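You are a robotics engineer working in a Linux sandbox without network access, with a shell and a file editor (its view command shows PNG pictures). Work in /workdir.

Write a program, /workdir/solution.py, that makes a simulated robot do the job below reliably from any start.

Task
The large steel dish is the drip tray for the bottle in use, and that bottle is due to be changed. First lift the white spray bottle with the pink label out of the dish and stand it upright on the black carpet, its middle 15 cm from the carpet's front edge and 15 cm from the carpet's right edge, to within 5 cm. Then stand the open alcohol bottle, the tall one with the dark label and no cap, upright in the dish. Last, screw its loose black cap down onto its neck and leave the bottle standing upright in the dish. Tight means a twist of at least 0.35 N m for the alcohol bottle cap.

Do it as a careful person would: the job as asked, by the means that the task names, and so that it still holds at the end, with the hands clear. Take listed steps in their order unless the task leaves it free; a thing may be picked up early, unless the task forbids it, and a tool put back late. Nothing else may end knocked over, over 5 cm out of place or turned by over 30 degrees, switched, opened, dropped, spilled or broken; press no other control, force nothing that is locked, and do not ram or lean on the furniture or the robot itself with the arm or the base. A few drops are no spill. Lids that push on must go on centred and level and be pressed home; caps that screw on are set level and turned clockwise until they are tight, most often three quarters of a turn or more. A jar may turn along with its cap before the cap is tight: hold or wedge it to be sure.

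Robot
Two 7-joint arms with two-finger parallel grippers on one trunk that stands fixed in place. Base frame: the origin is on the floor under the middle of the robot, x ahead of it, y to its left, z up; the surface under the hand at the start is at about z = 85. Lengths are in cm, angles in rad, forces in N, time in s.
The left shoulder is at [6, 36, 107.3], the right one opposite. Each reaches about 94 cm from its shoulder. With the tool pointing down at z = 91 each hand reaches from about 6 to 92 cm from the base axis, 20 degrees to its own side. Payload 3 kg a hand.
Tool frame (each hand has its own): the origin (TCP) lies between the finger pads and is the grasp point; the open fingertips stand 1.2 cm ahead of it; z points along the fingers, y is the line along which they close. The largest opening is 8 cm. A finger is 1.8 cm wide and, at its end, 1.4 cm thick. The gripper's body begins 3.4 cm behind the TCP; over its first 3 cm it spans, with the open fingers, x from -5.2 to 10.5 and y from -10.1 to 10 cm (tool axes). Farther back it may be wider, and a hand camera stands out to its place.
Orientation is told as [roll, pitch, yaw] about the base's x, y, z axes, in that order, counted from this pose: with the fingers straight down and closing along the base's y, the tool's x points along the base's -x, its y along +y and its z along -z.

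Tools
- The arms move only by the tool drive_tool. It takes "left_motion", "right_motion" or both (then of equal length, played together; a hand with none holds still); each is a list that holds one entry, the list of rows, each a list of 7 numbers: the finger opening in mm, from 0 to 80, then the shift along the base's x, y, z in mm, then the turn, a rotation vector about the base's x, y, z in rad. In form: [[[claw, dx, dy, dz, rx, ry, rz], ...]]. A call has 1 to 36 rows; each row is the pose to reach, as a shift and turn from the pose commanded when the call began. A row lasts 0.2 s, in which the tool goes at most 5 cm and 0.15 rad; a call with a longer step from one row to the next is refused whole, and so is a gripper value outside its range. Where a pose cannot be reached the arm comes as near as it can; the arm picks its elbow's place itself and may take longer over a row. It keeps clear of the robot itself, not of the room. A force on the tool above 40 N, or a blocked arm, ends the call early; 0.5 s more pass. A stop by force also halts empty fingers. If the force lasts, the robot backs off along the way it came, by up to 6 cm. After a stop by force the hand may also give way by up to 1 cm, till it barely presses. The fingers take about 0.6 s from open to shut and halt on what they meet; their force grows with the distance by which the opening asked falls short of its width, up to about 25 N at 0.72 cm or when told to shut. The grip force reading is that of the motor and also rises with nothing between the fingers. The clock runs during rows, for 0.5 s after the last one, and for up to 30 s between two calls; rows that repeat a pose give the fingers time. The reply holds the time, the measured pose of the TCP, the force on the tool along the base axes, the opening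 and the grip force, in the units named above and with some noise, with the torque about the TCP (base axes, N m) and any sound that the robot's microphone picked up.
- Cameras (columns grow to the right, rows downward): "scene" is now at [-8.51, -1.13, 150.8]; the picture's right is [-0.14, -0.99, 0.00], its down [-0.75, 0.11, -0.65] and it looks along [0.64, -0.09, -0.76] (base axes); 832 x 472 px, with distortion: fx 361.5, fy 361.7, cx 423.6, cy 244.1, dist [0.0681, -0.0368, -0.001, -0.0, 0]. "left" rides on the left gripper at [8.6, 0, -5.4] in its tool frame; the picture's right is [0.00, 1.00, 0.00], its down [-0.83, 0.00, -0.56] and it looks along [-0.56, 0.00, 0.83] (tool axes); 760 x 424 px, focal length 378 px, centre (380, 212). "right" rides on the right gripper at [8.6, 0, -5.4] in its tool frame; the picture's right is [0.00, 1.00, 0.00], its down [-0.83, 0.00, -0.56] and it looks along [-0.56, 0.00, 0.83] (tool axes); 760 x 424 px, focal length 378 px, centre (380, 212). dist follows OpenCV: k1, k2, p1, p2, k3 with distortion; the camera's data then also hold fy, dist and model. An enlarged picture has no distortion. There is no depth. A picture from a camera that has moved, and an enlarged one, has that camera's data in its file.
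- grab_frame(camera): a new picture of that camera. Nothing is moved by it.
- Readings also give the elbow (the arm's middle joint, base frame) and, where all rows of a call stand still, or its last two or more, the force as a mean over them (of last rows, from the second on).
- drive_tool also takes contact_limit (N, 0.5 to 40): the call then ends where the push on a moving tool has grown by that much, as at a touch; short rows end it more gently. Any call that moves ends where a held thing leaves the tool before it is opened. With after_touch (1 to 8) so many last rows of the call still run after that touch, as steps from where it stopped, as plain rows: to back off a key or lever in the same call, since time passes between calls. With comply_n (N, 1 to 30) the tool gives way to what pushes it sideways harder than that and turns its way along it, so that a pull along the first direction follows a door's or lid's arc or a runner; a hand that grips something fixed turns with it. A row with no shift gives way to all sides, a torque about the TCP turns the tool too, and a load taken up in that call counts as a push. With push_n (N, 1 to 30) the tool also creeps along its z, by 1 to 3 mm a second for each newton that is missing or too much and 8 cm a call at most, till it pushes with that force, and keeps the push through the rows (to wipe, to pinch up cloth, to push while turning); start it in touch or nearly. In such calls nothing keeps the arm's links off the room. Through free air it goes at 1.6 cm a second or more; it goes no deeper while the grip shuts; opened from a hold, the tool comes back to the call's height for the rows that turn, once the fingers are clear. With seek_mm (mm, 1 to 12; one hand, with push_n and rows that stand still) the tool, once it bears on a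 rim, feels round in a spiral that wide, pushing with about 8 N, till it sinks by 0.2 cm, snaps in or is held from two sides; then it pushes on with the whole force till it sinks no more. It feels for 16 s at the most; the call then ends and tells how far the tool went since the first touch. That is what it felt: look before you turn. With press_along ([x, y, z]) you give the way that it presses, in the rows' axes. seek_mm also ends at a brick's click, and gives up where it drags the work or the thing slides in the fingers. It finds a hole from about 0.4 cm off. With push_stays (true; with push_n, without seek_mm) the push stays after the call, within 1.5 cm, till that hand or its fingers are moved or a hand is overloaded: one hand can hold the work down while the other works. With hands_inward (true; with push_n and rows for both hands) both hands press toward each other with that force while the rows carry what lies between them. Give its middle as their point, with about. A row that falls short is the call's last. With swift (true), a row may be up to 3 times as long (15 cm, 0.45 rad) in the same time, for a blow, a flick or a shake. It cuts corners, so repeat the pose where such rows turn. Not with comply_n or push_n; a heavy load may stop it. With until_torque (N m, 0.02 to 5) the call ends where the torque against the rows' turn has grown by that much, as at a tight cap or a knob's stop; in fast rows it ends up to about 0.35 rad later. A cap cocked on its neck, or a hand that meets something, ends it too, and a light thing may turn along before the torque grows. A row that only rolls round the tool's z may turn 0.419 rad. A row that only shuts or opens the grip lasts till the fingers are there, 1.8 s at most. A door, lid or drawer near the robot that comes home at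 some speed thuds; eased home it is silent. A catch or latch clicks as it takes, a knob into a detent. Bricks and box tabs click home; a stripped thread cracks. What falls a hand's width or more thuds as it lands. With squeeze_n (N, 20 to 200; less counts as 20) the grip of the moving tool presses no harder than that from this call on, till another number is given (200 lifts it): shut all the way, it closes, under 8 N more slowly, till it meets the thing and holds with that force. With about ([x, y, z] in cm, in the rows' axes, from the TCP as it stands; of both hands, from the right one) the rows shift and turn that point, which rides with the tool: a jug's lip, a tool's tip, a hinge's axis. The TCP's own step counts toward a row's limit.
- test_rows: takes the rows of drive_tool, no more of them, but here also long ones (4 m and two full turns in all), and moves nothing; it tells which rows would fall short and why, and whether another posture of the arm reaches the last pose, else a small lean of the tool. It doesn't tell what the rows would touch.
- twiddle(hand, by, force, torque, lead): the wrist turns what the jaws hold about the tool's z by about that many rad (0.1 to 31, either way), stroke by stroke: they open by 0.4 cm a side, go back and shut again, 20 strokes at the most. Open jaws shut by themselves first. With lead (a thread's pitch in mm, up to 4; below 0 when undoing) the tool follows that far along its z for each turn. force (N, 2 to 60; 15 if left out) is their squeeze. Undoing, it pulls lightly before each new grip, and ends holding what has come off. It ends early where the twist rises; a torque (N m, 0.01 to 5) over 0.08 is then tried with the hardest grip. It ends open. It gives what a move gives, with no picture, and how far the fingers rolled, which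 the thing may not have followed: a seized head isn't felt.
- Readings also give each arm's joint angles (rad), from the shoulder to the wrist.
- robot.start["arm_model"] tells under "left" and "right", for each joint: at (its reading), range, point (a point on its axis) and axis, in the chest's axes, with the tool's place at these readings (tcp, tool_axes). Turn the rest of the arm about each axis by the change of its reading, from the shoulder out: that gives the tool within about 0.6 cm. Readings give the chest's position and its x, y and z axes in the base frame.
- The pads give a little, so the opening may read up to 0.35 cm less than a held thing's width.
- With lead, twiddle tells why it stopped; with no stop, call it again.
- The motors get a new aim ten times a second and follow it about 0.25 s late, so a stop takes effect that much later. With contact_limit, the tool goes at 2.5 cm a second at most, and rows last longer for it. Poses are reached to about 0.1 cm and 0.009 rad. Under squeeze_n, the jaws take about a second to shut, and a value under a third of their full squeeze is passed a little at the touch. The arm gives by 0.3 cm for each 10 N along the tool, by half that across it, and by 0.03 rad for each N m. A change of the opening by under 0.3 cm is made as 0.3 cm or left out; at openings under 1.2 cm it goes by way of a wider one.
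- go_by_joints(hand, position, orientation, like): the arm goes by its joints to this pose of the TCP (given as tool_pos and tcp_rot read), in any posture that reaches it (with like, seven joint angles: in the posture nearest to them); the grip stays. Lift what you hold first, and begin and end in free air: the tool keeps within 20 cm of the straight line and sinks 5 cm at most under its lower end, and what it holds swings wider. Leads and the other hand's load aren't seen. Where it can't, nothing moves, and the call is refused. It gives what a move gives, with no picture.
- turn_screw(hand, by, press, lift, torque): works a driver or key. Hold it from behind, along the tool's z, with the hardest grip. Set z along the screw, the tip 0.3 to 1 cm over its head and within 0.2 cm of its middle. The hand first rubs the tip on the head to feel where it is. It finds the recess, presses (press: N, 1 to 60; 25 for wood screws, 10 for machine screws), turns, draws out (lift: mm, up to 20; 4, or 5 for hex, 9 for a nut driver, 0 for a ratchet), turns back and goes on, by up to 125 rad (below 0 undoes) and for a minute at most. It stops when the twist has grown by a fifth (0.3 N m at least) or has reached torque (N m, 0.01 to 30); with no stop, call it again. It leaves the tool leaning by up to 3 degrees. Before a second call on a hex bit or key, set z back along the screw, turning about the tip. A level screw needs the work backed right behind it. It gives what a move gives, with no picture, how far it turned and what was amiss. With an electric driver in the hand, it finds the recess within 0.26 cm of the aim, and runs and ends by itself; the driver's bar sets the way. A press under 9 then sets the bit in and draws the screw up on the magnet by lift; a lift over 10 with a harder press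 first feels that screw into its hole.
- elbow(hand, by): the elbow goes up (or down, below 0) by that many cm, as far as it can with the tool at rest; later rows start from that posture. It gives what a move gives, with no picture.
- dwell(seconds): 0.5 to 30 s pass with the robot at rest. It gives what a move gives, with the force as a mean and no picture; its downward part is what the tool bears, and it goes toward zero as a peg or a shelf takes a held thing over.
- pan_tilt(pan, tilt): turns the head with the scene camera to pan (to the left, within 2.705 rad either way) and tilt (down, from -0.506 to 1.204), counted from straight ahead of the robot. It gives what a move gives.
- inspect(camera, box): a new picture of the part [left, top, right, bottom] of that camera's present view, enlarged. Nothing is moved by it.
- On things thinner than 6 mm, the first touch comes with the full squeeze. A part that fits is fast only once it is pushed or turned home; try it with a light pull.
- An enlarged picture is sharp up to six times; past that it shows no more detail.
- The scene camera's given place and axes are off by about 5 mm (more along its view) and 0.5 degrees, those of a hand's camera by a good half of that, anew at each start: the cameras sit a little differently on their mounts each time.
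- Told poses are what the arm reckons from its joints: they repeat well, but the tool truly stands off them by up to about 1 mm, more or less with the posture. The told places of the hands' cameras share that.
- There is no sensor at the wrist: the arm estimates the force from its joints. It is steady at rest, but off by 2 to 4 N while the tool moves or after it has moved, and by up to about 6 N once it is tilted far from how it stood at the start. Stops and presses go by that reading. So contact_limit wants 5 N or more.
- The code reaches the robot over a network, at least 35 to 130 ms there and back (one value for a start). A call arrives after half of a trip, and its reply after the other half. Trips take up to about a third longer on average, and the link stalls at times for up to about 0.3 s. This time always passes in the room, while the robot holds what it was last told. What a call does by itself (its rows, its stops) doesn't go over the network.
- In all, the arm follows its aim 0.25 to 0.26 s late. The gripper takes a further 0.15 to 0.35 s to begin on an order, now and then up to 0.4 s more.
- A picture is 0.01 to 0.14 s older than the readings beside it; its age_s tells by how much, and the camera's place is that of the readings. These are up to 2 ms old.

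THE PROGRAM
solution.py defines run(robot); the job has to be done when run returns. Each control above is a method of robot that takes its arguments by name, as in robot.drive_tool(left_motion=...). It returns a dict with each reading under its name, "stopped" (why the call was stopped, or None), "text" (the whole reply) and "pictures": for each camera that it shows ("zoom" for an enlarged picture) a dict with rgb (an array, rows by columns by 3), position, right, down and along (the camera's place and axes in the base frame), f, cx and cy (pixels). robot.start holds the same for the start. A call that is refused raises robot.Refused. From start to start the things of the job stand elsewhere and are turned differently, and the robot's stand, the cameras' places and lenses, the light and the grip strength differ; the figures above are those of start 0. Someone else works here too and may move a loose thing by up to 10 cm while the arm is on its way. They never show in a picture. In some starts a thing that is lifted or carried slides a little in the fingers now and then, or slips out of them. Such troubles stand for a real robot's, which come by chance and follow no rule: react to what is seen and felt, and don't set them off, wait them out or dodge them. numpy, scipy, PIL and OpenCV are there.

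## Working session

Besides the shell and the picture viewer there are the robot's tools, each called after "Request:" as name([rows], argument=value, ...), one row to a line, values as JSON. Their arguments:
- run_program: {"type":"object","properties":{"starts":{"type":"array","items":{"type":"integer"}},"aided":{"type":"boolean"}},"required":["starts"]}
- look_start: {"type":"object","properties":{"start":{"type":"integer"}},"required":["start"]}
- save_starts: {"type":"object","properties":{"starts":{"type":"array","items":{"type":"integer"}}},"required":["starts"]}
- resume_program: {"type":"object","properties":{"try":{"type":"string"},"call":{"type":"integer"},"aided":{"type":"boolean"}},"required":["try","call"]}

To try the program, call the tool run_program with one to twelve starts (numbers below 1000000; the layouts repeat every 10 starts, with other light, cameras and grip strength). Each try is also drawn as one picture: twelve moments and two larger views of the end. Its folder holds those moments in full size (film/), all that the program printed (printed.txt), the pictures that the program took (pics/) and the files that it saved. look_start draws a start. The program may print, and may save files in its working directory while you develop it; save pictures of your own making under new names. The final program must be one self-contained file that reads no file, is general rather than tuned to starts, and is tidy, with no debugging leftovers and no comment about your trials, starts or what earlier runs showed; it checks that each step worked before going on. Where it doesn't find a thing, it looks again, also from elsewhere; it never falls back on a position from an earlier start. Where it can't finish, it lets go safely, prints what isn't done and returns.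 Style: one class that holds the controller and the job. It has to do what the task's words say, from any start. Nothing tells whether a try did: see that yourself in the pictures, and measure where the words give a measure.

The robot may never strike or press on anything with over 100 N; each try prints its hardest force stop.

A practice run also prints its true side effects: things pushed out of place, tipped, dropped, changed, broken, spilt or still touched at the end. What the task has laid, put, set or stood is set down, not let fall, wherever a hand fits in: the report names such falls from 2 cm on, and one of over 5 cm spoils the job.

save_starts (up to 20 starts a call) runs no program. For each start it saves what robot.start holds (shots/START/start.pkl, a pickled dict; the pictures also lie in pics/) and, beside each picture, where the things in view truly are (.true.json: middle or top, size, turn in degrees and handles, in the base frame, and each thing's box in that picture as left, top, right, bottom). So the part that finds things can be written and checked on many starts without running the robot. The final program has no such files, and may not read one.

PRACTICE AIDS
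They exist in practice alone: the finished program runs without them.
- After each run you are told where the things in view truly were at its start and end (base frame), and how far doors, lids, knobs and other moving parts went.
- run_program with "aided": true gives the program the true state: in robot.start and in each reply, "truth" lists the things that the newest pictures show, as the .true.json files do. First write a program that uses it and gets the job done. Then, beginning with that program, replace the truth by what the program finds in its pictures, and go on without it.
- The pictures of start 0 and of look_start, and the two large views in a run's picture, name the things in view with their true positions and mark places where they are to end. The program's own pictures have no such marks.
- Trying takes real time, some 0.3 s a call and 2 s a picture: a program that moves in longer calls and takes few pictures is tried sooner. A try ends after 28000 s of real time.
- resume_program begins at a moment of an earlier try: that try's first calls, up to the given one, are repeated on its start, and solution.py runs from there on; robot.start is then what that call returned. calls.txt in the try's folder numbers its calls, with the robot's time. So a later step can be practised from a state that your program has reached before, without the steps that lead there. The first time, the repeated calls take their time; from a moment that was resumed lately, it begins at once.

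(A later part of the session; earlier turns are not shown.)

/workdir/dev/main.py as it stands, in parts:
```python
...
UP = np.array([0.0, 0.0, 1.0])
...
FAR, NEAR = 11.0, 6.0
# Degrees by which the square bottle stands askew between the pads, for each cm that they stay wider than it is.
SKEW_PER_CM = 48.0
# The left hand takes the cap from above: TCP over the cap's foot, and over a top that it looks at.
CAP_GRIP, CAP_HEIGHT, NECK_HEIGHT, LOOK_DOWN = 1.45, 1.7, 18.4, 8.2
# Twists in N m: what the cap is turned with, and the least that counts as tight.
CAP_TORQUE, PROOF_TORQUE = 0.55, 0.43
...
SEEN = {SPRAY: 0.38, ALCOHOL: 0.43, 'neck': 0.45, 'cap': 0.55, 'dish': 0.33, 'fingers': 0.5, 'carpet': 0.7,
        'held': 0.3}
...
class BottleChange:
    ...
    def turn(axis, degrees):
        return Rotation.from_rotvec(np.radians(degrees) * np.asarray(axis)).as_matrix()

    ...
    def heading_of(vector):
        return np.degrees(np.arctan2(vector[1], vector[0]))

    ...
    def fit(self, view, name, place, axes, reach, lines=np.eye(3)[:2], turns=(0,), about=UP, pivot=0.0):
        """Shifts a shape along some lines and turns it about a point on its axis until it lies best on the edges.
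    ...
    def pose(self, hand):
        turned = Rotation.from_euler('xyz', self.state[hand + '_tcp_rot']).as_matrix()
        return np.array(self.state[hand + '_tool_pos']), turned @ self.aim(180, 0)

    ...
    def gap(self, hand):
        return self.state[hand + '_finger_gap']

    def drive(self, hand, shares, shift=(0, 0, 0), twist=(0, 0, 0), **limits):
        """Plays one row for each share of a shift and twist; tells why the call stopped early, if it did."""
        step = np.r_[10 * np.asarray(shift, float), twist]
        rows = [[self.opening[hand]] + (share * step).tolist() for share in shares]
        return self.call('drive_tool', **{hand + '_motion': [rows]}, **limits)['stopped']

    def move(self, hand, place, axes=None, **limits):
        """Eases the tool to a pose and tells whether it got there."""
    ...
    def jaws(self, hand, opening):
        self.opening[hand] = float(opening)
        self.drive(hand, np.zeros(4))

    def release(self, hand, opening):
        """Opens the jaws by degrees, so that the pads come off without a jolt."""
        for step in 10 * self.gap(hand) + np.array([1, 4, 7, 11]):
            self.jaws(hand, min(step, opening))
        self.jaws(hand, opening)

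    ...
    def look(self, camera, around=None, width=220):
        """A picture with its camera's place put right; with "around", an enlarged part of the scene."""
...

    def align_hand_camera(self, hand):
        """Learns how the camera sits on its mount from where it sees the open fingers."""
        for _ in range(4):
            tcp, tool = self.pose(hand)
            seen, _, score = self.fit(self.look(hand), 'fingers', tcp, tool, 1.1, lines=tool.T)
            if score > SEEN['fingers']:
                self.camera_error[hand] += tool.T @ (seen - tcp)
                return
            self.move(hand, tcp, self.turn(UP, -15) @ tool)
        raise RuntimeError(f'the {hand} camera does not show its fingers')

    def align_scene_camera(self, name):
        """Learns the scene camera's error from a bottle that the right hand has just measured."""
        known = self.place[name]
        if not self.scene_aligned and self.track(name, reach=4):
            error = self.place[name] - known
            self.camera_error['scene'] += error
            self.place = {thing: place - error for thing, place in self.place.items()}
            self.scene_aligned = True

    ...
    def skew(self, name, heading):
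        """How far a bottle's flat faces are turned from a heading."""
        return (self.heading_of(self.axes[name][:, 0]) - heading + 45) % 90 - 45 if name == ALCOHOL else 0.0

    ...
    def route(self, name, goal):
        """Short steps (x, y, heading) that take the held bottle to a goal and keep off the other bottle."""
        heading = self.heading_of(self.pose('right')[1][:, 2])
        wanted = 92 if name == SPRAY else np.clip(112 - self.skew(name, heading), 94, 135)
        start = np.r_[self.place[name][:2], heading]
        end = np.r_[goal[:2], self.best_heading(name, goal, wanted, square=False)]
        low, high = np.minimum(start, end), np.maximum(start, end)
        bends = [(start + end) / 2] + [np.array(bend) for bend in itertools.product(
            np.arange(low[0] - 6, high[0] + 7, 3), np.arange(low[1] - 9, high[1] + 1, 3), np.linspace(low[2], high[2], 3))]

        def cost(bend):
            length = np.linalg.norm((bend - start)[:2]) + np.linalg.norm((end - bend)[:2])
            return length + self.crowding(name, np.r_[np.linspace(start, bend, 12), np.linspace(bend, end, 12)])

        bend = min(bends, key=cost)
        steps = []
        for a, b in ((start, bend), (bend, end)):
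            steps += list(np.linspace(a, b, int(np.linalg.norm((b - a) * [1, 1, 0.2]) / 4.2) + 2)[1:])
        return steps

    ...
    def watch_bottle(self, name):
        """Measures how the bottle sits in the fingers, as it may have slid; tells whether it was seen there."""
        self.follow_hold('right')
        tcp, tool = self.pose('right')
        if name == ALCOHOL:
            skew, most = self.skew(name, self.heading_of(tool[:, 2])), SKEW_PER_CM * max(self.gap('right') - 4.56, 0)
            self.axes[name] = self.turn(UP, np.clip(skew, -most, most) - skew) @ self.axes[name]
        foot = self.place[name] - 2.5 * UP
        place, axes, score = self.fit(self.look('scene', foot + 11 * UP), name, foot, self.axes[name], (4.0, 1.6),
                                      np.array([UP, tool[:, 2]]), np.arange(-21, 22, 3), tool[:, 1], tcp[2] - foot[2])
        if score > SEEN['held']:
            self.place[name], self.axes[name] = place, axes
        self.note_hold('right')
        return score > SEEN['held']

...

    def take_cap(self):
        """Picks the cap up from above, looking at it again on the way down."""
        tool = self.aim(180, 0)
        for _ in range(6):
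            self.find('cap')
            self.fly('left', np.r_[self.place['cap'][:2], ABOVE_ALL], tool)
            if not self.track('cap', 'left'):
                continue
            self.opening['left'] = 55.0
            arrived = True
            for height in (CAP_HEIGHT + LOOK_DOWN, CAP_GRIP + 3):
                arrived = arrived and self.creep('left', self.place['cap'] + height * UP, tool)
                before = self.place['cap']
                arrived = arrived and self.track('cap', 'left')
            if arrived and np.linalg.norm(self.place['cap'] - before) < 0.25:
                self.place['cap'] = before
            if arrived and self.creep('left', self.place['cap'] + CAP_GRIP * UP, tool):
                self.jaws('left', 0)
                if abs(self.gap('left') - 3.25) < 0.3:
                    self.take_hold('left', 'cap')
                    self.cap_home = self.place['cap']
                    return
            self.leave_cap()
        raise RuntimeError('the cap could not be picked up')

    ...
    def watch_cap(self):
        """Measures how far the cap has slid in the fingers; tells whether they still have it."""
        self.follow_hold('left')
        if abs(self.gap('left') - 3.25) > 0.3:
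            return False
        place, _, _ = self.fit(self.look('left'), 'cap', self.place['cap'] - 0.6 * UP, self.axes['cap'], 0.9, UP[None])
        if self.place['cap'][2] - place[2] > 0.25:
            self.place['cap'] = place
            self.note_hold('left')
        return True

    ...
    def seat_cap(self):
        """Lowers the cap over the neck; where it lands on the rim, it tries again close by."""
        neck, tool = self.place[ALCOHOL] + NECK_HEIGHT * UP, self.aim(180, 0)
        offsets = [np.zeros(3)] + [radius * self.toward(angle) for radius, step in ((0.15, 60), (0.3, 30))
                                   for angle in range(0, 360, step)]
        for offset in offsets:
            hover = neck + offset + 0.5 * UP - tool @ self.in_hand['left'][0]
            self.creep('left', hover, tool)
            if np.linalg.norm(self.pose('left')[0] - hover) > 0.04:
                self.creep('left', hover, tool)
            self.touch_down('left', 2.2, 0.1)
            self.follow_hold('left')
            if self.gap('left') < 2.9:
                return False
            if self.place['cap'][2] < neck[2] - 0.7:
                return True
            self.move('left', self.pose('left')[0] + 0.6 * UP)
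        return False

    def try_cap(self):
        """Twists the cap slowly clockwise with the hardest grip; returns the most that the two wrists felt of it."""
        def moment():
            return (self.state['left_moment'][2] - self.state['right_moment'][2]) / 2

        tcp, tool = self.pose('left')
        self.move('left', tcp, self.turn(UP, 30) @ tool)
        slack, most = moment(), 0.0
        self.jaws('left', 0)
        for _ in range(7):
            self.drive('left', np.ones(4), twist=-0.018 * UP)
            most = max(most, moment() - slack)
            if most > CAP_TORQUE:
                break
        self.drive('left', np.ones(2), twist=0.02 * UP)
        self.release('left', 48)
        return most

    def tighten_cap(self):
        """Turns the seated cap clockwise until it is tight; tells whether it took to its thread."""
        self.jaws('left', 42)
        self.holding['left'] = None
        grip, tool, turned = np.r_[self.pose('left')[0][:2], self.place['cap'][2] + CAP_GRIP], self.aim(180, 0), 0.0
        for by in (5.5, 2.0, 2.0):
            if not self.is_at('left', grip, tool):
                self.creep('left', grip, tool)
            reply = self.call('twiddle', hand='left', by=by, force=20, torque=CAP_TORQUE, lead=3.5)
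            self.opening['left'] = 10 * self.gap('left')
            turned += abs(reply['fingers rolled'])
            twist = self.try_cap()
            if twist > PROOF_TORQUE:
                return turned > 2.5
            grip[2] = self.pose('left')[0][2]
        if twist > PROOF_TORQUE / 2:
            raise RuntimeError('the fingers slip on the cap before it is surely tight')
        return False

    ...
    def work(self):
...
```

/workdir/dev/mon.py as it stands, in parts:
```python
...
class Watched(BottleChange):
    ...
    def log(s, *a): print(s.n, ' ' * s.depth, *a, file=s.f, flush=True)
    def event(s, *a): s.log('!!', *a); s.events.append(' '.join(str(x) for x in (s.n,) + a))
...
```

View /workdir/runs/024_start54/film.png

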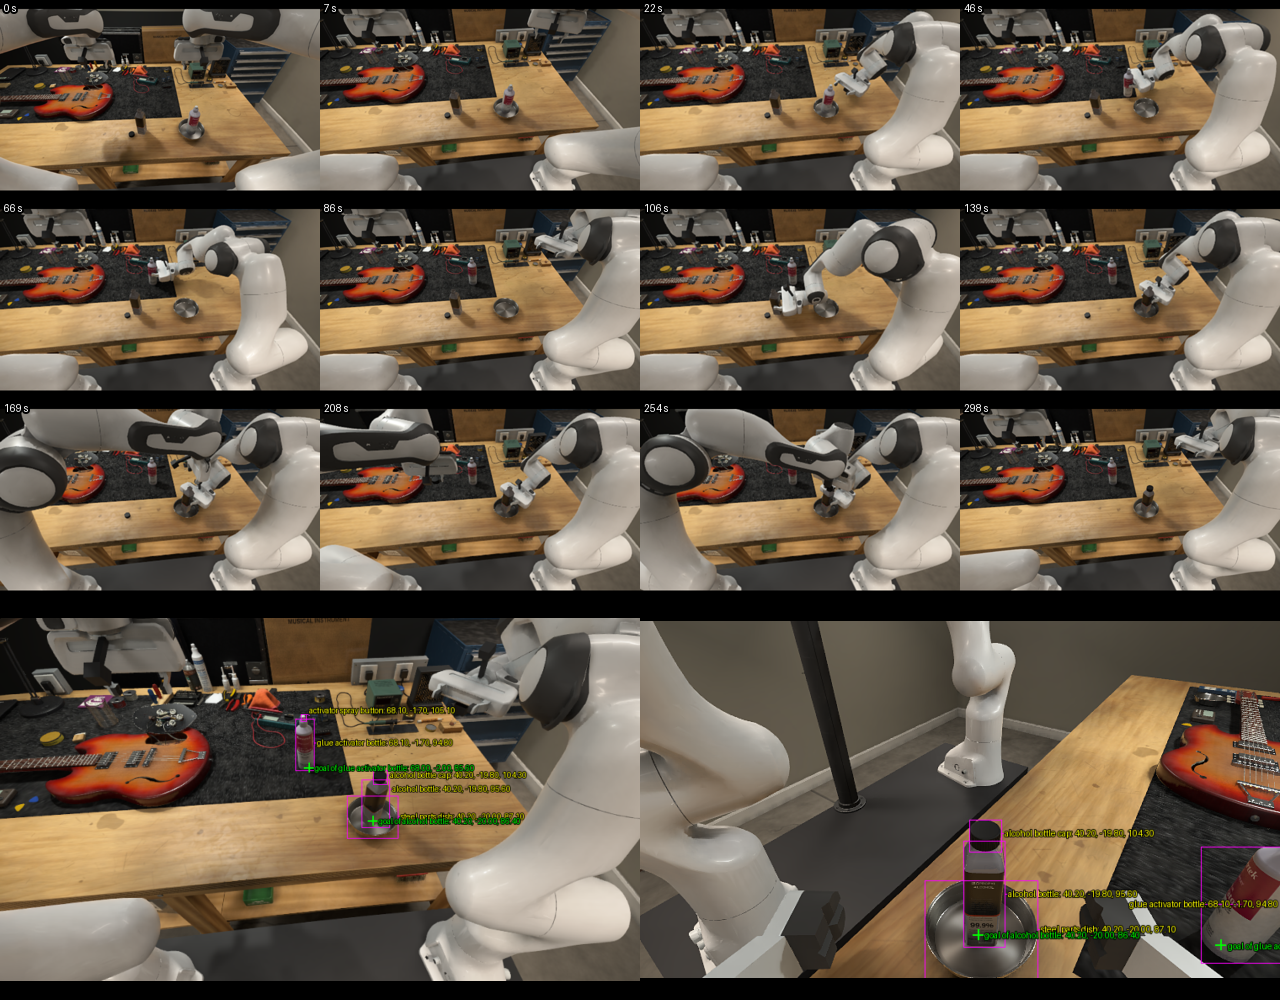

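```bash
cd /workdir; cat dev/scores.py | head -30; for n in 015 020 024; do python dev/scores.py $n; done; grep -h -E "CHANGE cap|CHANGE (spray|alcohol) bottle right \[ *-[0-9]*\.?[1-9]" runs/0{10,11,12,13,14,15,19,20,24}_*/events.txt 2>/dev/null | grep -v "None" | cut -c1-80 | head -70
```

```text
import glob, re, sys, numpy as np, collections
S = collections.defaultdict(list)
for f in sum([glob.glob(f'runs/{p}_*/diag.txt') for p in sys.argv[1:]], []):
    stack = []
    for l in open(f):
        m = re.match(r'\d+\s+\[ (\w+)', l)
        if m: stack.append(m.group(1))
        elif re.match(r'\d+\s+\] ', l) and stack: stack.pop()
        m = re.search(r'fit ([a-z ]+) \[.*score (\S+) err \[(.*)\]', l)
        if m:
            e = np.array(m.group(3).split(), float); ok = np.linalg.norm(e[:2]) < 2.6
            S[m.group(1), stack[-1] if stack else '-', ok].append((float(m.group(2)), np.linalg.norm(e[:2]), abs(e[2])))
for k in sorted(S):
    v = np.array(S[k]); print(k, len(v), 'score', np.percentile(v[:, 0], [0, 5, 50, 100]).round(2), *(('err', np.percentile(v[:, 1], [50, 100]).round(2), 'z', v[:, 2].max()) if k[2] else ()))
('alcohol bottle', 'carry', np.False_) 1 score [0.21 0.21 0.21 0.21]
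('alcohol bottle', 'carry', np.True_) 211 score [0.22 0.4  0.57 0.72] err [0.18 2.34] z 0.44
('alcohol bottle', 'find', np.True_) 50 score [0.6  0.61 0.69 0.75] err [0.26 1.69] z 0.0
('alcohol bottle', 'grasp', np.True_) 48 score [0.63 0.67 0.73 0.82] err [0.11 0.3 ] z 0.0
('alcohol bottle', 'let_go', np.True_) 24 score [0.44 0.44 0.53 0.75] err [0.14 0.31] z 0.0
('alcohol bottle', 'set_down', np.True_) 24 score [0.29 0.43 0.56 0.7 ] err [0.25 0.47] z 0.42
('alcohol bottle', 'stand', np.True_) 12 score [0.64 0.65 0.68 0.73] err [0.12 0.23] z 0.0
('cap', 'find', np.True_) 13 score [0.81 0.83 0.86 0.9 ] err [0.34 0.75] z 0.05
('cap', 'see_held_cap', np.True_) 50 score [0.52 0.54 0.66 0.76] err [0.19 0.39] z 0.49
('cap', 'take_cap', np.True_) 39 score [0.71 0.73 0.83 0.9 ] err [0.1  0.28] z 0.05
('dish', 'find', np.True_) 61 score [0.53 0.54 0.59 0.7 ] err [0.24 1.56] z 0.0
('dish', 'stand', np.True_) 12 score [0.47 0.49 0.52 0.54] err [0.22 0.44] z 0.0
('neck', 'measure_neck', np.True_) 36 score [0.58 0.6  0.66 0.77] err [0.13 0.38] z 0.0
('spray bottle', 'align_scene_camera', np.True_) 12 score [0.49 0.51 0.6  0.63] err [0.49 1.91] z 0.05
('spray bottle', 'carry', np.True_) 134 score [0.49 0.53 0.59 0.66] err [0.14 0.7 ] z 0.65
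('spray bottle', 'find', np.True_) 50 score [0.41 0.49 0.62 0.71] err [0.34 1.89] z 0.05
('spray bottle', 'grasp', np.True_) 26 score [0.51 0.53 0.62 0.7 ] err [0.17 0.3 ] z 0.05
('spray bottle', 'let_go', np.True_) 15 score [0.44 0.45 0.53 0.62] err [0.35 1.14] z 0.05
('spray bottle', 'set_down', np.True_) 13 score [0.5  0.51 0.57 0.62] err [0.14 0.66] z 0.56
('spray bottle', 'stand', np.True_) 13 score [0.53 0.53 0.61 0.72] err [0.21 0.41] z 0.05
('alcohol bottle', 'carry', np.True_) 125 score [0.48 0.52 0.58 0.7 ] err [0.25 0.62] z 0.51
('alcohol bottle', 'find', np.False_) 8 score [0.12 0.12 0.13 0.18]
('alcohol bottle', 'find', np.True_) 71 score [0.59 0.61 0.68 0.77] err [0.27 1.45] z 0.0
('alcohol bottle', 'grasp', np.True_) 48 score [0.65 0.65 0.73 0.81] err [0.09 0.25] z 0.0
('alcohol bottle', 'let_go', np.True_) 25 score [0.49 0.52 0.62 0.71] err [0.15 0.63] z 0.0
('alcohol bottle', 'set_down', np.True_) 16 score [0.52 0.54 0.58 0.67] err [0.21 0.6 ] z 0.45
('alcohol bottle', 'stand', np.True_) 8 score [0.66 0.66 0.72 0.78] err [0.07 0.21] z 0.0
('cap', 'find', np.False_) 37 score [0.02 0.07 0.17 0.35]
('cap', 'find', np.True_) 16 score [0.75 0.78 0.86 0.9 ] err [0.43 0.9 ] z 0.05
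('cap', 'take_cap', np.True_) 48 score [0.73 0.75 0.84 0.9 ] err [0.08 0.3 ] z 0.05
('cap', 'watch_cap', np.True_) 24 score [0.28 0.29 0.46 0.69] err [0.08 0.2 ] z 0.15
('dish', 'find', np.False_) 1 score [0.05 0.05 0.05 0.05]
('dish', 'find', np.True_) 54 score [0.49 0.52 0.57 0.7 ] err [0.3  1.18] z 0.0
('dish', 'stand', np.True_) 8 score [0.5  0.5  0.52 0.58] err [0.21 0.38] z 0.0
('neck', 'measure_neck', np.True_) 24 score [0.54 0.57 0.63 0.72] err [0.14 0.31] z 0.0
('spray bottle', 'align_scene_camera', np.True_) 8 score [0.54 0.55 0.59 0.67] err [0.85 1.33] z 0.05
('spray bottle', 'carry', np.True_) 87 score [0.49 0.53 0.58 0.64] err [0.22 0.61] z 0.69
('spray bottle', 'find', np.False_) 1 score [0.2 0.2 0.2 0.2]
('spray bottle', 'find', np.True_) 56 score [0.22 0.47 0.58 0.7 ] err [0.63 1.33] z 0.05
('spray bottle', 'grasp', np.True_) 16 score [0.53 0.55 0.64 0.73] err [0.11 0.23] z 0.05
('spray bottle', 'set_down', np.True_) 8 score [0.51 0.52 0.56 0.6 ] err [0.25 0.62] z 0.7
('spray bottle', 'stand', np.True_) 8 score [0.48 0.52 0.66 0.71] err [0.09 0.36] z 0.05
('alcohol bottle', 'carry', np.True_) 106 score [0.5  0.53 0.6  0.75] err [0.18 0.68] z 0.62
('alcohol bottle', 'find', np.True_) 73 score [0.62 0.63 0.68 0.77] err [0.21 1.45] z 0.0
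('alcohol bottle', 'grasp', np.True_) 48 score [0.61 0.65 0.73 0.83] err [0.08 0.51] z 0.0
('alcohol bottle', 'let_go', np.True_) 24 score [0.53 0.57 0.64 0.75] err [0.17 0.27] z 0.0
('alcohol bottle', 'set_down', np.True_) 12 score [0.55 0.56 0.6  0.69] err [0.13 0.57] z 0.28
('alcohol bottle', 'stand', np.True_) 12 score [0.59 0.61 0.68 0.77] err [0.11 0.35] z 0.0
('cap', 'find', np.True_) 12 score [0.74 0.78 0.86 0.9 ] err [0.4  0.64] z 0.05
('cap', 'take_cap', np.True_) 36 score [0.65 0.77 0.84 0.89] err [0.09 0.19] z 0.05
('cap', 'watch_cap', np.True_) 36 score [0.25 0.28 0.45 0.65] err [0.07 0.19] z 0.11
('dish', 'find', np.False_) 1 score [0.05 0.05 0.05 0.05]
('dish', 'find', np.True_) 85 score [0.5  0.52 0.59 0.72] err [0.18 1.38] z 0.0
('dish', 'stand', np.True_) 12 score [0.5  0.5  0.52 0.61] err [0.14 0.35] z 0.0
('neck', 'measure_neck', np.True_) 36 score [0.57 0.6  0.65 0.77] err [0.13 0.26] z 0.0
('spray bottle', 'align_scene_camera', np.True_) 12 score [0.55 0.56 0.58 0.66] err [0.64 1.38] z 0.05
('spray bottle', 'carry', np.True_) 139 score [0.46 0.51 0.58 0.68] err [0.14 0.59] z 0.69
('spray bottle', 'find', np.True_) 62 score [0.32 0.51 0.58 0.68] err [0.59 1.38] z 0.05
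('spray bottle', 'grasp', np.True_) 26 score [0.49 0.54 0.65 0.7 ] err [0.12 0.3 ] z 0.05
('spray bottle', 'set_down', np.True_) 13 score [0.48 0.49 0.59 0.62] err [0.2  0.59] z 0.76
('spray bottle', 'stand', np.True_) 13 score [0.48 0.52 0.63 0.71] err [0.18 0.43] z 0.05
43 CHANGE spray bottle right [-0.7  0.  -0. ] tilt 1 z 86.6
69 CHANGE alcohol bottle right [-1.1 -0.  -0.1] tilt 0 z 85.7
83 CHANGE alcohol bottle right [-0.2 -0.1  0.6] tilt 3 z 90.6
94 CHANGE alcohol bottle right [-0.1  0.  -0.5] tilt 0 z 86.4
39 CHANGE spray bottle right [-0.5  0.  -0.1] tilt 0 z 86.6
87 CHANGE alcohol bottle right [-2.   0.1  0.2] tilt 0 z 85.2
97 CHANGE alcohol bottle right [-0.5 -0.1  0. ] tilt 1 z 90.0
143 CHANGE cap left [0.  0.1 1.1] tilt 1 z 110.4
26 CHANGE spray bottle right [-3.3  0.1  0. ] tilt 0 z 87.4
145 CHANGE cap left [-0.4  1.  25.5] tilt 0 z 86.1
146 CHANGE cap left [ -0.   0. -23.] tilt 0 z 85.0
147 CHANGE cap left [-0.1 -0.1 -1.1] tilt 0 z 85.0
152 CHANGE cap left [0.  0.5 0. ] tilt 0 z 85.0
279 CHANGE alcohol bottle right [-0.2 -0.1  1.5] tilt 0 z 86.4
31 CHANGE spray bottle right [-1.7 -0.   0.1] tilt 0 z 89.0
42 CHANGE spray bottle right [-1.  -0.  -0.2] tilt 3 z 85.8
55 CHANGE spray bottle right [-0.1 -0.2 -0.1] tilt 0 z 85.6
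41 CHANGE spray bottle right [-1.6 -0.1 -0.3] tilt 2 z 85.6
53 CHANGE spray bottle right [-0.1 -0.4 -0.1] tilt 0 z 85.6
27 CHANGE spray bottle right [-2.3 -0.  -0. ] tilt 1 z 88.4
33 CHANGE spray bottle right [-0.7  0.  -0. ] tilt 0 z 90.0
70 CHANGE alcohol bottle right [-2.2 -0.   0.3] tilt 1 z 85.0
```

```bash
cd /workdir; grep -h "fit fingers" runs/0{15,19,20,24}_*/diag.txt | sed -E 's/.*score ([0-9.]+).*/\1/' | sort -n | head -8 | tr '\n' ' '; echo; grep -h "fit fingers" runs/0{15,19,20,24}_*/diag.txt | wc -l; grep -l "CHANGE cap left \[-0.4" runs/*/events.txt; grep -n -B3 -A3 "fit dish.*score 0.05" runs/024_*/diag.txt | cut -c1-200 | head -20; grep -n -B2 -A4 "fit spray bottle.*score 0.32" runs/024_*/diag.txt | cut -c1-200; awk 'length > 120' dev/main.py; python -m pyflakes dev/main.py
```

```text
0.51 0.51 0.53 0.54 0.54 0.54 0.55 0.56 
84
runs/019_start39/events.txt
runs/024_start41/diag.txt-10-5  [ find carpet
runs/024_start41/diag.txt-11-6  ] find None
runs/024_start41/diag.txt-12-6  [ find dish
runs/024_start41/diag.txt:13:8   fit dish [30.23 22.27 85.  ] yaw 0 lean 0.0 score 0.05 err [-4.97 47.27  0.  ] cpu 0.1
runs/024_start41/diag.txt-14-9   fit dish [ 35.23 -25.7   85.  ] yaw 0 lean 0.0 score 0.57 err [ 0.03 -0.7   0.  ] cpu 0.1
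runs/024_start41/diag.txt-15-9  ] find None
runs/024_start41/diag.txt-16-9  [ find spray bottle
runs/024_start54/diag.txt-106-62    [ find spray bottle
runs/024_start54/diag.txt-107-63     fit spray bottle [68.86 -1.6  85.6 ] yaw 0 lean 0.0 score 0.33 err [0.76 0.1  0.05] cpu 0.1
runs/024_start54/diag.txt:108:65     fit spray bottle [68.68 -1.59 85.6 ] yaw 0 lean 0.0 score 0.32 err [0.58 0.11 0.05] cpu 0.1
runs/024_start54/diag.txt-109-66     . drive_tool right t 86.1 [ 49.95 -38.01 118.07] gap 7.99 F [-2.8, -3.0, 1.4] M -0.04 -0.06 q [-0.2  0.3 -0.2  1.7  0.9  2.5  0.7]
runs/024_start54/diag.txt-110-68     fit spray bottle [68.97 -1.67 85.6 ] yaw 0 lean 0.0 score 0.55 err [0.87 0.03 0.05] cpu 0.1
runs/024_start54/diag.txt-111-68    ] find None
runs/024_start54/diag.txt-112-68    [ find alcohol bottle
            np.arange(low[0] - 6, high[0] + 7, 3), np.arange(low[1] - 9, high[1] + 1, 3), np.linspace(low[2], high[2], 3))]
python3.13: No module named pyflakes
```

```bash
cd /workdir/dev; python - <<'EOF'
s = open('main.py').read()
a = s.index('    def align_hand_camera(self, hand):'); b = s.index('    def align_scene_camera(self, name):')
s = s[:a] + '''    def align_hand_camera(self, hand):
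        """Learns how the camera sits on its mount from where it sees the open fingers, if faint then more than once."""
        errors = []
        for _ in range(5):
            tcp, tool = self.pose(hand)
            seen, _, score = self.fit(self.look(hand), 'fingers', tcp, tool, 1.1, lines=tool.T)
            errors.append(tool.T @ (seen - tcp))
            if score > SEEN['fingers']:
                errors = errors[-1:]
                break
            self.move(hand, tcp, self.turn(UP, -12) @ tool)
        self.camera_error[hand] += np.median(errors, axis=0)

''' + s[b:]
s = s.replace('''        bends = [(start + end) / 2] + [np.array(bend) for bend in itertools.product(
            np.arange(low[0] - 6, high[0] + 7, 3), np.arange(low[1] - 9, high[1] + 1, 3), np.linspace(low[2], high[2], 3))]
''', '''        spans = np.arange(low[0] - 6, high[0] + 7, 3), np.arange(low[1] - 9, high[1] + 1, 3), np.linspace(low, high, 3)[:, 2]
        bends = [(start + end) / 2] + [np.array(bend) for bend in itertools.product(*spans)]
'''.replace('''spans = np.arange(low[0] - 6, high[0] + 7, 3), np.arange(low[1] - 9, high[1] + 1, 3), np.linspace(low, high, 3)[:, 2]''',
'''spans = (np.arange(low[0] - 6, high[0] + 7, 3), np.arange(low[1] - 9, high[1] + 1, 3),
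                 np.linspace(low[2], high[2], 3))'''))
s = s.replace('''# Degrees by which the square bottle stands askew between the pads, for each cm that they stay wider than it is.
SKEW_PER_CM = 48.0
''', '''# The jaws' opening on the square bottle and on the cap; degrees that the bottle stands askew for each cm more.
ALCOHOL_WIDTH, CAP_WIDTH, SKEW_PER_CM = 4.56, 3.25, 48.0
''')
s = s.replace('''            skew, most = self.skew(name, self.heading_of(tool[:, 2])), SKEW_PER_CM * max(self.gap('right') - 4.56, 0)
''', '''            skew = self.skew(name, self.heading_of(tool[:, 2]))
            most = SKEW_PER_CM * max(self.gap('right') - ALCOHOL_WIDTH, 0)
''')
s = s.replace('''                if abs(self.gap('left') - 3.25) < 0.3:
''', '''                if self.has_cap():
''')
s = s.replace('''        if abs(self.gap('left') - 3.25) > 0.3:
''', '''        if not self.has_cap():
''')
s = s.replace('''            if self.gap('left') < 2.9:
''', '''            if not self.has_cap():
''')
s = s.replace('''    def take_cap(self):
''', '''    def has_cap(self):
        return abs(self.gap('left') - CAP_WIDTH) < 0.3

    def take_cap(self):
''')
s = s.replace('''# The left hand takes the cap from above: TCP over the cap's foot, and over a top that it looks at.
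CAP_GRIP, CAP_HEIGHT, NECK_HEIGHT, LOOK_DOWN = 1.45, 1.7, 18.4, 8.2
''', '''# The left hand takes the cap from above: heights of the TCP over the cap's foot, and over a top that it looks at.
CAP_GRIP, LOOK_DOWN = 1.45, 8.2
CAP_HEIGHT, NECK_HEIGHT = 1.7, 18.4
''')
open('main.py', 'w').write(s)
EOF
awk 'length > 120' main.py
cat > e6.py <<'EOF'
class Twice(Watched):
    first = True
    def tighten_cap(s):
        out = super().tighten_cap()
        if s.first:
            s.first = False; s.event('pretend cocked'); return False
        return out
def run(robot):
    w = Twice(robot)
    try: w.work()
    except Exception: s = traceback.format_exc(); w.log(s); print(s[-600:])
    open('events.txt', 'w').write('\n'.join(w.events) + f'\n{w.n} calls t={w.state["t"]}\n')
EOF
cat main.py mon.py e6.py > ../solution.py
```

```text
(no output)
```

Request:
run_program(starts=[41,55,59], aided=true)

```text
start 41: the program ran to its end; ended at 410 s after 207 calls; force stops 0; side effects: none; picture: runs/025_start41/film.png
truly, at the start (base frame, cm): glue activator bottle middle [35.2, -25.0, 95.6], turned -90.0 degrees; black bench carpet top [64.0, 0.0, 85.6], turned -90.0 degrees; alcohol bottle middle [35.1, -12.8, 94.2], turned 58.0 degrees; parts dish top [35.2, -25.0, 86.4], turned -90.0 degrees; activator spray button middle [35.2, -25.0, 105.9], slid to -0.0 (shut 0.0, open 0.4); steel parts dish middle [35.2, -25.0, 87.1], turned -90.0 degrees; alcohol bottle cap middle [35.0, 10.0, 85.8], turned -90.0 degrees
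truly, at the end (base frame, cm): glue activator bottle middle [62.3, -6.5, 94.8], turned -115.0 degrees; black bench carpet top [64.0, 0.0, 85.6], turned -90.0 degrees; alcohol bottle middle [35.0, -24.9, 95.6], turned 18.0 degrees; parts dish top [35.2, -25.0, 86.4], turned -90.0 degrees; alcohol bottle cap middle [35.0, -24.9, 104.3], turned 39.0 degrees; activator spray button middle [62.3, -6.5, 105.1], slid to -0.0 (shut 0.0, open 0.4); steel parts dish middle [35.2, -25.0, 87.1], turned -90.0 degrees; cored solder wire middle [77.6, -39.9, 85.1], turned -87.0 degrees; soldering iron middle [83.5, -42.8, 88.9], turned -90.0 degrees
truly, parts that move: activator spray button slides from 0 (shut) to 4 (open) mm: -0 at the start, -0 to -0 on the way, -0 at the end; multimeter dial turns from 0 (shut) to 180 (open) degrees: 0 at the start, 0 to 0 on the way, 0 at the end
Done.

start 55: the program ran to its end; ended at 436 s after 204 calls; force stops 0; side effects: none; picture: runs/025_start55/film.png
truly, at the start (base frame, cm): glue activator bottle middle [45.2, -20.0, 95.6], turned -90.0 degrees; black bench carpet top [74.0, 5.0, 85.6], turned -90.0 degrees; alcohol bottle middle [45.8, -7.5, 94.2], turned 170.0 degrees; parts dish top [45.2, -20.0, 86.4], turned -90.0 degrees; activator spray button middle [45.2, -20.0, 105.9], slid to -0.0 (shut 0.0, open 0.4); steel parts dish middle [45.2, -20.0, 87.1], turned -90.0 degrees; alcohol bottle cap middle [45.0, 15.0, 85.8], turned -90.0 degrees
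truly, at the end (base frame, cm): glue activator bottle middle [72.3, -1.7, 94.8], turned -118.0 degrees; black bench carpet top [74.0, 5.0, 85.6], turned -90.0 degrees; alcohol bottle middle [44.8, -20.0, 95.6], turned -158.0 degrees; parts dish top [45.2, -20.0, 86.4], turned -90.0 degrees; alcohol bottle cap middle [44.8, -20.0, 104.3], turned -7.0 degrees; steel parts dish middle [45.2, -20.0, 87.1], turned -90.0 degrees; activator spray button middle [72.3, -1.7, 105.1], slid to -0.0 (shut 0.0, open 0.4)
truly, parts that move: activator spray button slides from 0 (shut) to 4 (open) mm: -0 at the start, -0 to -0 on the way, -0 at the end; multimeter dial turns from 0 (shut) to 180 (open) degrees: 0 at the start, 0 to 0 on the way, 0 at the end
Done.

start 59: the program ran to its end; ended at 419 s after 213 calls; force stops 0; side effects: none; picture: runs/025_start59/film.png
truly, at the start (base frame, cm): glue activator bottle middle [45.2, -20.0, 95.6], turned -90.0 degrees; black bench carpet top [74.0, 5.0, 85.6], turned -90.0 degrees; alcohol bottle middle [43.8, -0.4, 94.2], turned 69.0 degrees; parts dish top [45.2, -20.0, 86.4], turned -90.0 degrees; activator spray button middle [45.2, -20.0, 105.9], slid to -0.0 (shut 0.0, open 0.4); steel parts dish middle [45.2, -20.0, 87.1], turned -90.0 degrees; alcohol bottle cap middle [45.0, 15.0, 85.8], turned -90.0 degrees
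truly, at the end (base frame, cm): glue activator bottle middle [72.5, -2.1, 94.8], turned -118.0 degrees; black bench carpet top [74.0, 5.0, 85.6], turned -90.0 degrees; alcohol bottle middle [44.8, -20.1, 95.6], turned 25.0 degrees; parts dish top [45.2, -20.0, 86.4], turned -90.0 degrees; alcohol bottle cap middle [44.8, -20.1, 104.3], turned -34.0 degrees; steel parts dish middle [45.2, -20.0, 87.1], turned -90.0 degrees; activator spray button middle [72.5, -2.1, 105.1], slid to -0.0 (shut 0.0, open 0.4)
truly, parts that move: activator spray button slides from 0 (shut) to 4 (open) mm: -0 at the start, -0 to -0 on the way, -0 at the end; multimeter dial turns from 0 (shut) to 180 (open) degrees: 0 at the start, 0 to 0 on the way, 0 at the end
Done.
```

```bash
cd /workdir; for d in runs/025_*; do echo -n "$d: "; grep -v -E "grasp" $d/events.txt | tr '\n' '|' | cut -c1-700; echo; done; sed -n '/\[ take_cap_off/,/\] put_cap_back/p' runs/025_start55/diag.txt | cut -c1-150
```

```text
runs/025_start41: 30 CHANGE spray bottle right [-0.5 -0.   0. ] tilt 0 z 90.0|46 CHANGE spray bottle right [-0.9 -0.1 -0.3] tilt 3 z 85.8|56 CHANGE spray bottle right [-0.1 -0.3 -0. ] tilt 0 z 85.6|119 take_cap ()|142 twist 0.61|142 pretend cocked|143 stopped: it has come off its thread and is still held|143 CHANGE cap None [ 0.  -0.2  0.9] tilt 1 z 104.4|145 CHANGE cap None [0. 0. 3.] tilt 1 z 107.4|145 take_cap_off ()|155 put_cap_back ()|165 take_cap ()|186 twist 0.63|207 calls t=409.4|

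runs/025_start55: 112 take_cap ()|138 twist 0.44|138 pretend cocked|139 stopped: it has come off its thread and is still held|139 CHANGE cap None [0.  0.  0.8] tilt 1 z 104.2|141 CHANGE cap None [0. 0. 3.] tilt 1 z 107.2|141 take_cap_off ()|151 put_cap_back ()|161 take_cap ()|183 twist 0.57|204 calls t=435.2|

runs/025_start59: 122 take_cap ()|143 twist 0.65|143 pretend cocked|144 stopped: it has come off its thread and is still held|144 CHANGE cap None [0.  0.  0.8] tilt 0 z 104.2|146 CHANGE cap None [0. 0. 3.] tilt 0 z 107.2|146 take_cap_off ()|156 put_cap_back ()|167 take_cap ()|193 twist 0.47|213 calls t=418.0|

138  [ take_cap_off
139   . twiddle left t 296.5 [ 44.87 -20.04 105.73] gap 3.2 F [0.9, -0.9, -0.4] M 0.08 -0.67 q [ 0.9  0.4  0.1  1.5 -0.1  1.2  1.8]
139      > fingers rolled: -5.253
139      > strokes: 4
139      > stopped: it has come off its thread and is still held
139   !! CHANGE cap None [0.  0.  0.8] tilt 1 z 104.2
140   . drive_tool left t 297.9 [ 44.87 -20.04 105.72] gap 3.2 F [0.9, -0.9, -0.4] M 0.08 -0.66 q [ 0.9  0.4  0.1  1.5 -0.1  1.2  1.8]
141   . drive_tool left t 299.8 [ 44.88 -20.   108.75] gap 3.2 F [1.6, -0.3, -1.0] M 0.16 -0.66 q [ 0.9  0.4  0.1  1.4 -0.1  1.3  1.8]
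141   !! CHANGE cap None [0. 0. 3.] tilt 1 z 107.2
141  ] take_cap_off None
141  [ put_cap_back
142   . drive_tool left t 301.2 [ 44.9  -20.   114.96] gap 3.2 F [0.7, -0.1, -0.6] M 0.23 -0.66 q [ 0.9  0.4  0.1  1.3 -0.1  1.4  1.8]
143   . drive_tool left t 305.5 [ 45.01  14.96 113.07] gap 3.2 F [0.8, -0.4, -0.9] M 0.16 -0.63 q [ 0.6 -0.4 -0.1  2.3 -0.   1.2  0.5]
144   . drive_tool left t 308.7 [45.02 14.89 88.9 ] gap 3.2 F [1.3, 0.2, 1.0] M 0.22 -0.55 q [ 0.6  0.  -0.1  2.6  0.   0.5  0.5]
145   . drive_tool left t 313.0 [45.06 14.85 86.52] gap 3.2 F [1.1, -0.9, 1.6] M 0.45 -0.52 q [ 0.6  0.1 -0.1  2.6  0.   0.5  0.5]
145      > stopped in row 18 (left hand): the force on the tool changed by as much as was asked; the commanded pose now lies on the row's line, as far
146   . drive_tool left t 315.0 [45.07 14.85 86.51] gap 3.26 F [1.2, -0.9, 1.5] M 0.45 -0.53 q [ 0.6  0.1 -0.1  2.6  0.   0.5  0.5]
147   . drive_tool left t 316.4 [45.07 14.85 86.51] gap 3.57 F [1.1, -0.8, 1.5] M 0.45 -0.53 q [ 0.6  0.1 -0.1  2.6  0.   0.5  0.5]
148   . drive_tool left t 317.8 [45.07 14.85 86.51] gap 3.88 F [1.1, -0.8, 1.4] M 0.46 -0.53 q [ 0.6  0.1 -0.1  2.6  0.   0.5  0.5]
149   . drive_tool left t 319.5 [45.07 14.85 86.51] gap 4.28 F [1.1, -0.9, 1.4] M 0.45 -0.52 q [ 0.6  0.1 -0.1  2.6  0.   0.5  0.5]
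150   . drive_tool left t 321.3 [45.07 14.85 86.51] gap 5.47 F [1.2, -0.8, 1.5] M 0.45 -0.53 q [ 0.6  0.1 -0.1  2.6  0.   0.5  0.5]
151   . drive_tool left t 324.9 [ 45.04  14.9  114.99] gap 7.99 F [1.3, -0.4, -0.6] M 0.22 -0.51 q [ 0.5 -0.4 -0.   2.2 -0.   1.3  0.5]
151  ] put_cap_back None
```

```bash
cd /workdir; sed -n '/\[ tighten_cap/,/\] try_cap/p' runs/025_start55/diag.txt | head -22 | cut -c1-130;  sed -n '/\[ tighten_cap/,/\] try_cap/p' runs/025_start59/diag.txt | tail -22 | cut -c1-130
```

```text
121  [ tighten_cap
122   . drive_tool left t 206.8 [ 44.92 -20.08 105.17] gap 4.22 F [1.7, -0.9, 0.8] M 0.13 -0.6 q [ 0.8  0.4  0.2  1.5 -0.1  1.2  1
123   . twiddle left t 243.1 [ 44.85 -20.14 104.88] gap 4.96 F [1.3, -0.1, 0.0] M 0.33 -0.84 q [ 0.6  0.5  0.5  1.5 -0.2  1.2 -0.7
123      > fingers rolled: 4.765
123      > strokes: 5
123      > stopped: the twist at the wrist rose to the torque asked for
123   [ try_cap
124    . drive_tool left t 245.1 [ 44.88 -20.14 104.88] gap 4.96 F [0.7, -0.7, -0.9] M 0.38 -0.84 q [ 0.6  0.5  0.4  1.5 -0.2  1.2
125    . drive_tool left t 247.0 [ 44.89 -20.13 104.89] gap 3.2 F [1.6, -0.5, -0.6] M 0.36 -0.78 q [ 0.6  0.5  0.4  1.5 -0.2  1.2 
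126    . drive_tool left t 248.4 [ 44.93 -20.13 104.9 ] gap 3.2 F [1.5, -0.8, 0.0] M 0.56 -0.74 q [ 0.6  0.5  0.4  1.5 -0.2  1.2 -
127    . drive_tool left t 249.8 [ 44.94 -20.13 104.9 ] gap 3.2 F [2.3, -0.9, 0.2] M 0.88 -1.12 q [ 0.6  0.5  0.4  1.5 -0.2  1.2 -
128    . drive_tool left t 251.3 [ 44.91 -20.1  104.9 ] gap 3.2 F [1.8, -1.2, 0.6] M 0.9 -1.21 q [ 0.6  0.5  0.4  1.5 -0.2  1.2 -0
129    . drive_tool left t 252.7 [ 44.92 -20.11 104.9 ] gap 3.2 F [0.9, -1.3, 0.3] M 0.89 -1.19 q [ 0.6  0.5  0.4  1.5 -0.2  1.2 -
130    . drive_tool left t 254.2 [ 44.94 -20.12 104.89] gap 3.2 F [0.1, -0.9, 0.7] M 0.89 -1.21 q [ 0.6  0.5  0.4  1.5 -0.2  1.2 -
131    . drive_tool left t 255.6 [ 44.88 -20.1  104.89] gap 3.16 F [2.5, -1.2, 0.5] M 0.86 -1.06 q [ 0.6  0.5  0.4  1.5 -0.2  1.2 
132    . drive_tool left t 257.1 [ 44.91 -20.12 104.89] gap 3.16 F [1.1, -0.8, 0.4] M 0.99 -1.09 q [ 0.6  0.5  0.4  1.5 -0.2  1.2 
133    . drive_tool left t 258.1 [ 44.92 -20.12 104.89] gap 3.16 F [0.4, -0.5, 0.4] M 0.55 -0.99 q [ 0.6  0.5  0.4  1.5 -0.2  1.2 
134    . drive_tool left t 260.1 [ 44.9  -20.12 104.89] gap 3.3 F [2.7, -0.6, 0.5] M 0.22 -0.58 q [ 0.6  0.5  0.4  1.5 -0.2  1.2 -
135    . drive_tool left t 261.5 [ 44.9  -20.12 104.89] gap 3.6 F [1.5, -1.0, 0.9] M 0.17 -0.49 q [ 0.6  0.5  0.4  1.5 -0.2  1.2 -
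136    . drive_tool left t 263.0 [ 44.9  -20.12 104.9 ] gap 3.88 F [1.5, -1.0, 0.9] M 0.17 -0.49 q [ 0.6  0.5  0.4  1.5 -0.2  1.2 
137    . drive_tool left t 264.4 [ 44.9  -20.12 104.9 ] gap 4.28 F [1.6, -0.9, 0.9] M 0.17 -0.5 q [ 0.6  0.5  0.4  1.5 -0.2  1.2 -
138    . drive_tool left t 266.0 [ 44.9  -20.12 104.9 ] gap 4.79 F [1.6, -1.0, 0.9] M 0.17 -0.49 q [ 0.6  0.5  0.4  1.5 -0.2  1.2 
177   . drive_tool left t 334.1 [ 44.8  -20.14 105.26] gap 4.2 F [0.8, 2.7, 0.1] M 0.31 0.06 q [ 0.8  0.4  0.2  1.5 -0.1  1.2  1. 
178   . twiddle left t 361.8 [ 44.76 -20.12 105.01] gap 4.99 F [0.9, 3.9, -0.1] M 0.13 0.04 q [ 0.6  0.5  0.4  1.5 -0.2  1.2 -0.4]
178      > fingers rolled: 4.555
178      > strokes: 4
178      > stopped: the twist at the wrist rose to the torque asked for
178   [ try_cap
179    . drive_tool left t 363.8 [ 44.77 -20.1  104.96] gap 4.99 F [1.6, 3.0, -0.3] M 0.18 0.04 q [ 0.7  0.4  0.3  1.5 -0.1  1.2  
180    . drive_tool left t 365.7 [ 44.77 -20.11 104.97] gap 3.24 F [2.0, 3.1, -0.2] M 0.18 0.05 q [ 0.7  0.4  0.3  1.5 -0.2  1.2  
181    . drive_tool left t 367.1 [ 44.77 -20.1  104.97] gap 3.24 F [2.2, 3.4, -0.1] M 0.44 -0.17 q [ 0.7  0.4  0.3  1.5 -0.2  1.2 
182    . drive_tool left t 368.5 [ 44.78 -20.1  104.97] gap 3.22 F [1.8, 2.6, -0.4] M 0.64 -0.33 q [ 0.7  0.4  0.3  1.5 -0.2  1.2 
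183    . drive_tool left t 370.0 [ 44.79 -20.1  104.97] gap 3.22 F [1.9, 2.4, -0.2] M 0.65 -0.35 q [ 0.7  0.4  0.3  1.5 -0.2  1.2 
184    . drive_tool left t 371.4 [ 44.79 -20.11 104.97] gap 3.22 F [1.1, 2.5, -0.4] M 0.61 -0.3 q [ 0.7  0.4  0.3  1.5 -0.2  1.2  
185    . drive_tool left t 372.8 [ 44.79 -20.11 104.97] gap 3.22 F [1.3, 2.2, -0.2] M 0.54 -0.27 q [ 0.7  0.5  0.3  1.5 -0.2  1.2 
186    . drive_tool left t 374.2 [ 44.79 -20.12 104.97] gap 3.22 F [1.2, 2.1, 0.0] M 0.53 -0.28 q [ 0.7  0.5  0.3  1.5 -0.2  1.2  
187    . drive_tool left t 375.7 [ 44.8  -20.11 104.97] gap 3.22 F [1.2, 2.2, -0.1] M 0.66 -0.42 q [ 0.7  0.5  0.3  1.5 -0.2  1.2 
188    . drive_tool left t 376.7 [ 44.79 -20.11 104.97] gap 3.22 F [1.2, 1.9, 0.1] M 0.46 -0.2 q [ 0.7  0.5  0.3  1.5 -0.2  1.2  0
189    . drive_tool left t 378.6 [ 44.78 -20.13 104.97] gap 3.31 F [1.3, 2.4, -0.2] M 0.12 0.28 q [ 0.7  0.5  0.3  1.5 -0.2  1.2  
190    . drive_tool left t 380.0 [ 44.78 -20.13 104.97] gap 3.6 F [1.3, 2.5, -0.2] M 0.11 0.29 q [ 0.7  0.5  0.3  1.5 -0.2  1.2  0
191    . drive_tool left t 381.4 [ 44.78 -20.13 104.97] gap 3.91 F [1.3, 2.4, -0.1] M 0.13 0.29 q [ 0.7  0.5  0.3  1.5 -0.2  1.2  
192    . drive_tool left t 383.1 [ 44.78 -20.13 104.97] gap 4.32 F [1.4, 2.4, -0.2] M 0.12 0.28 q [ 0.7  0.5  0.3  1.5 -0.2  1.2  
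193    . drive_tool left t 384.9 [ 44.78 -20.12 104.97] gap 4.8 F [1.4, 2.4, -0.2] M 0.12 0.28 q [ 0.7  0.5  0.3  1.5 -0.2  1.2  0
193   ] try_cap 0.47000000000000003
```

```bash
cd /workdir/dev; python - <<'EOF'
s = open('main.py').read()
old = s[s.index("        slack, most = moment(), 0.0\n"):s.index("    def tighten_cap(self):")]
new = '''        slack, felt = moment(), []
        self.jaws('left', 0)
        for _ in range(7):
            self.drive('left', np.ones(4), twist=-0.018 * UP)
            felt.append(moment())
            if felt[-1] - slack > CAP_TORQUE:
                break
        self.drive('left', np.ones(2), twist=0.02 * UP)
        self.release('left', 48)
        return max(felt) - (slack + moment()) / 2

'''
s = s.replace(old, new)
open('main.py', 'w').write(s)
EOF
cp main.py ../solution.py; cat main.py mon.py > ../solution.py; python -c "import ast;ast.parse(open('main.py').read())"
```

```text
(no output)
```

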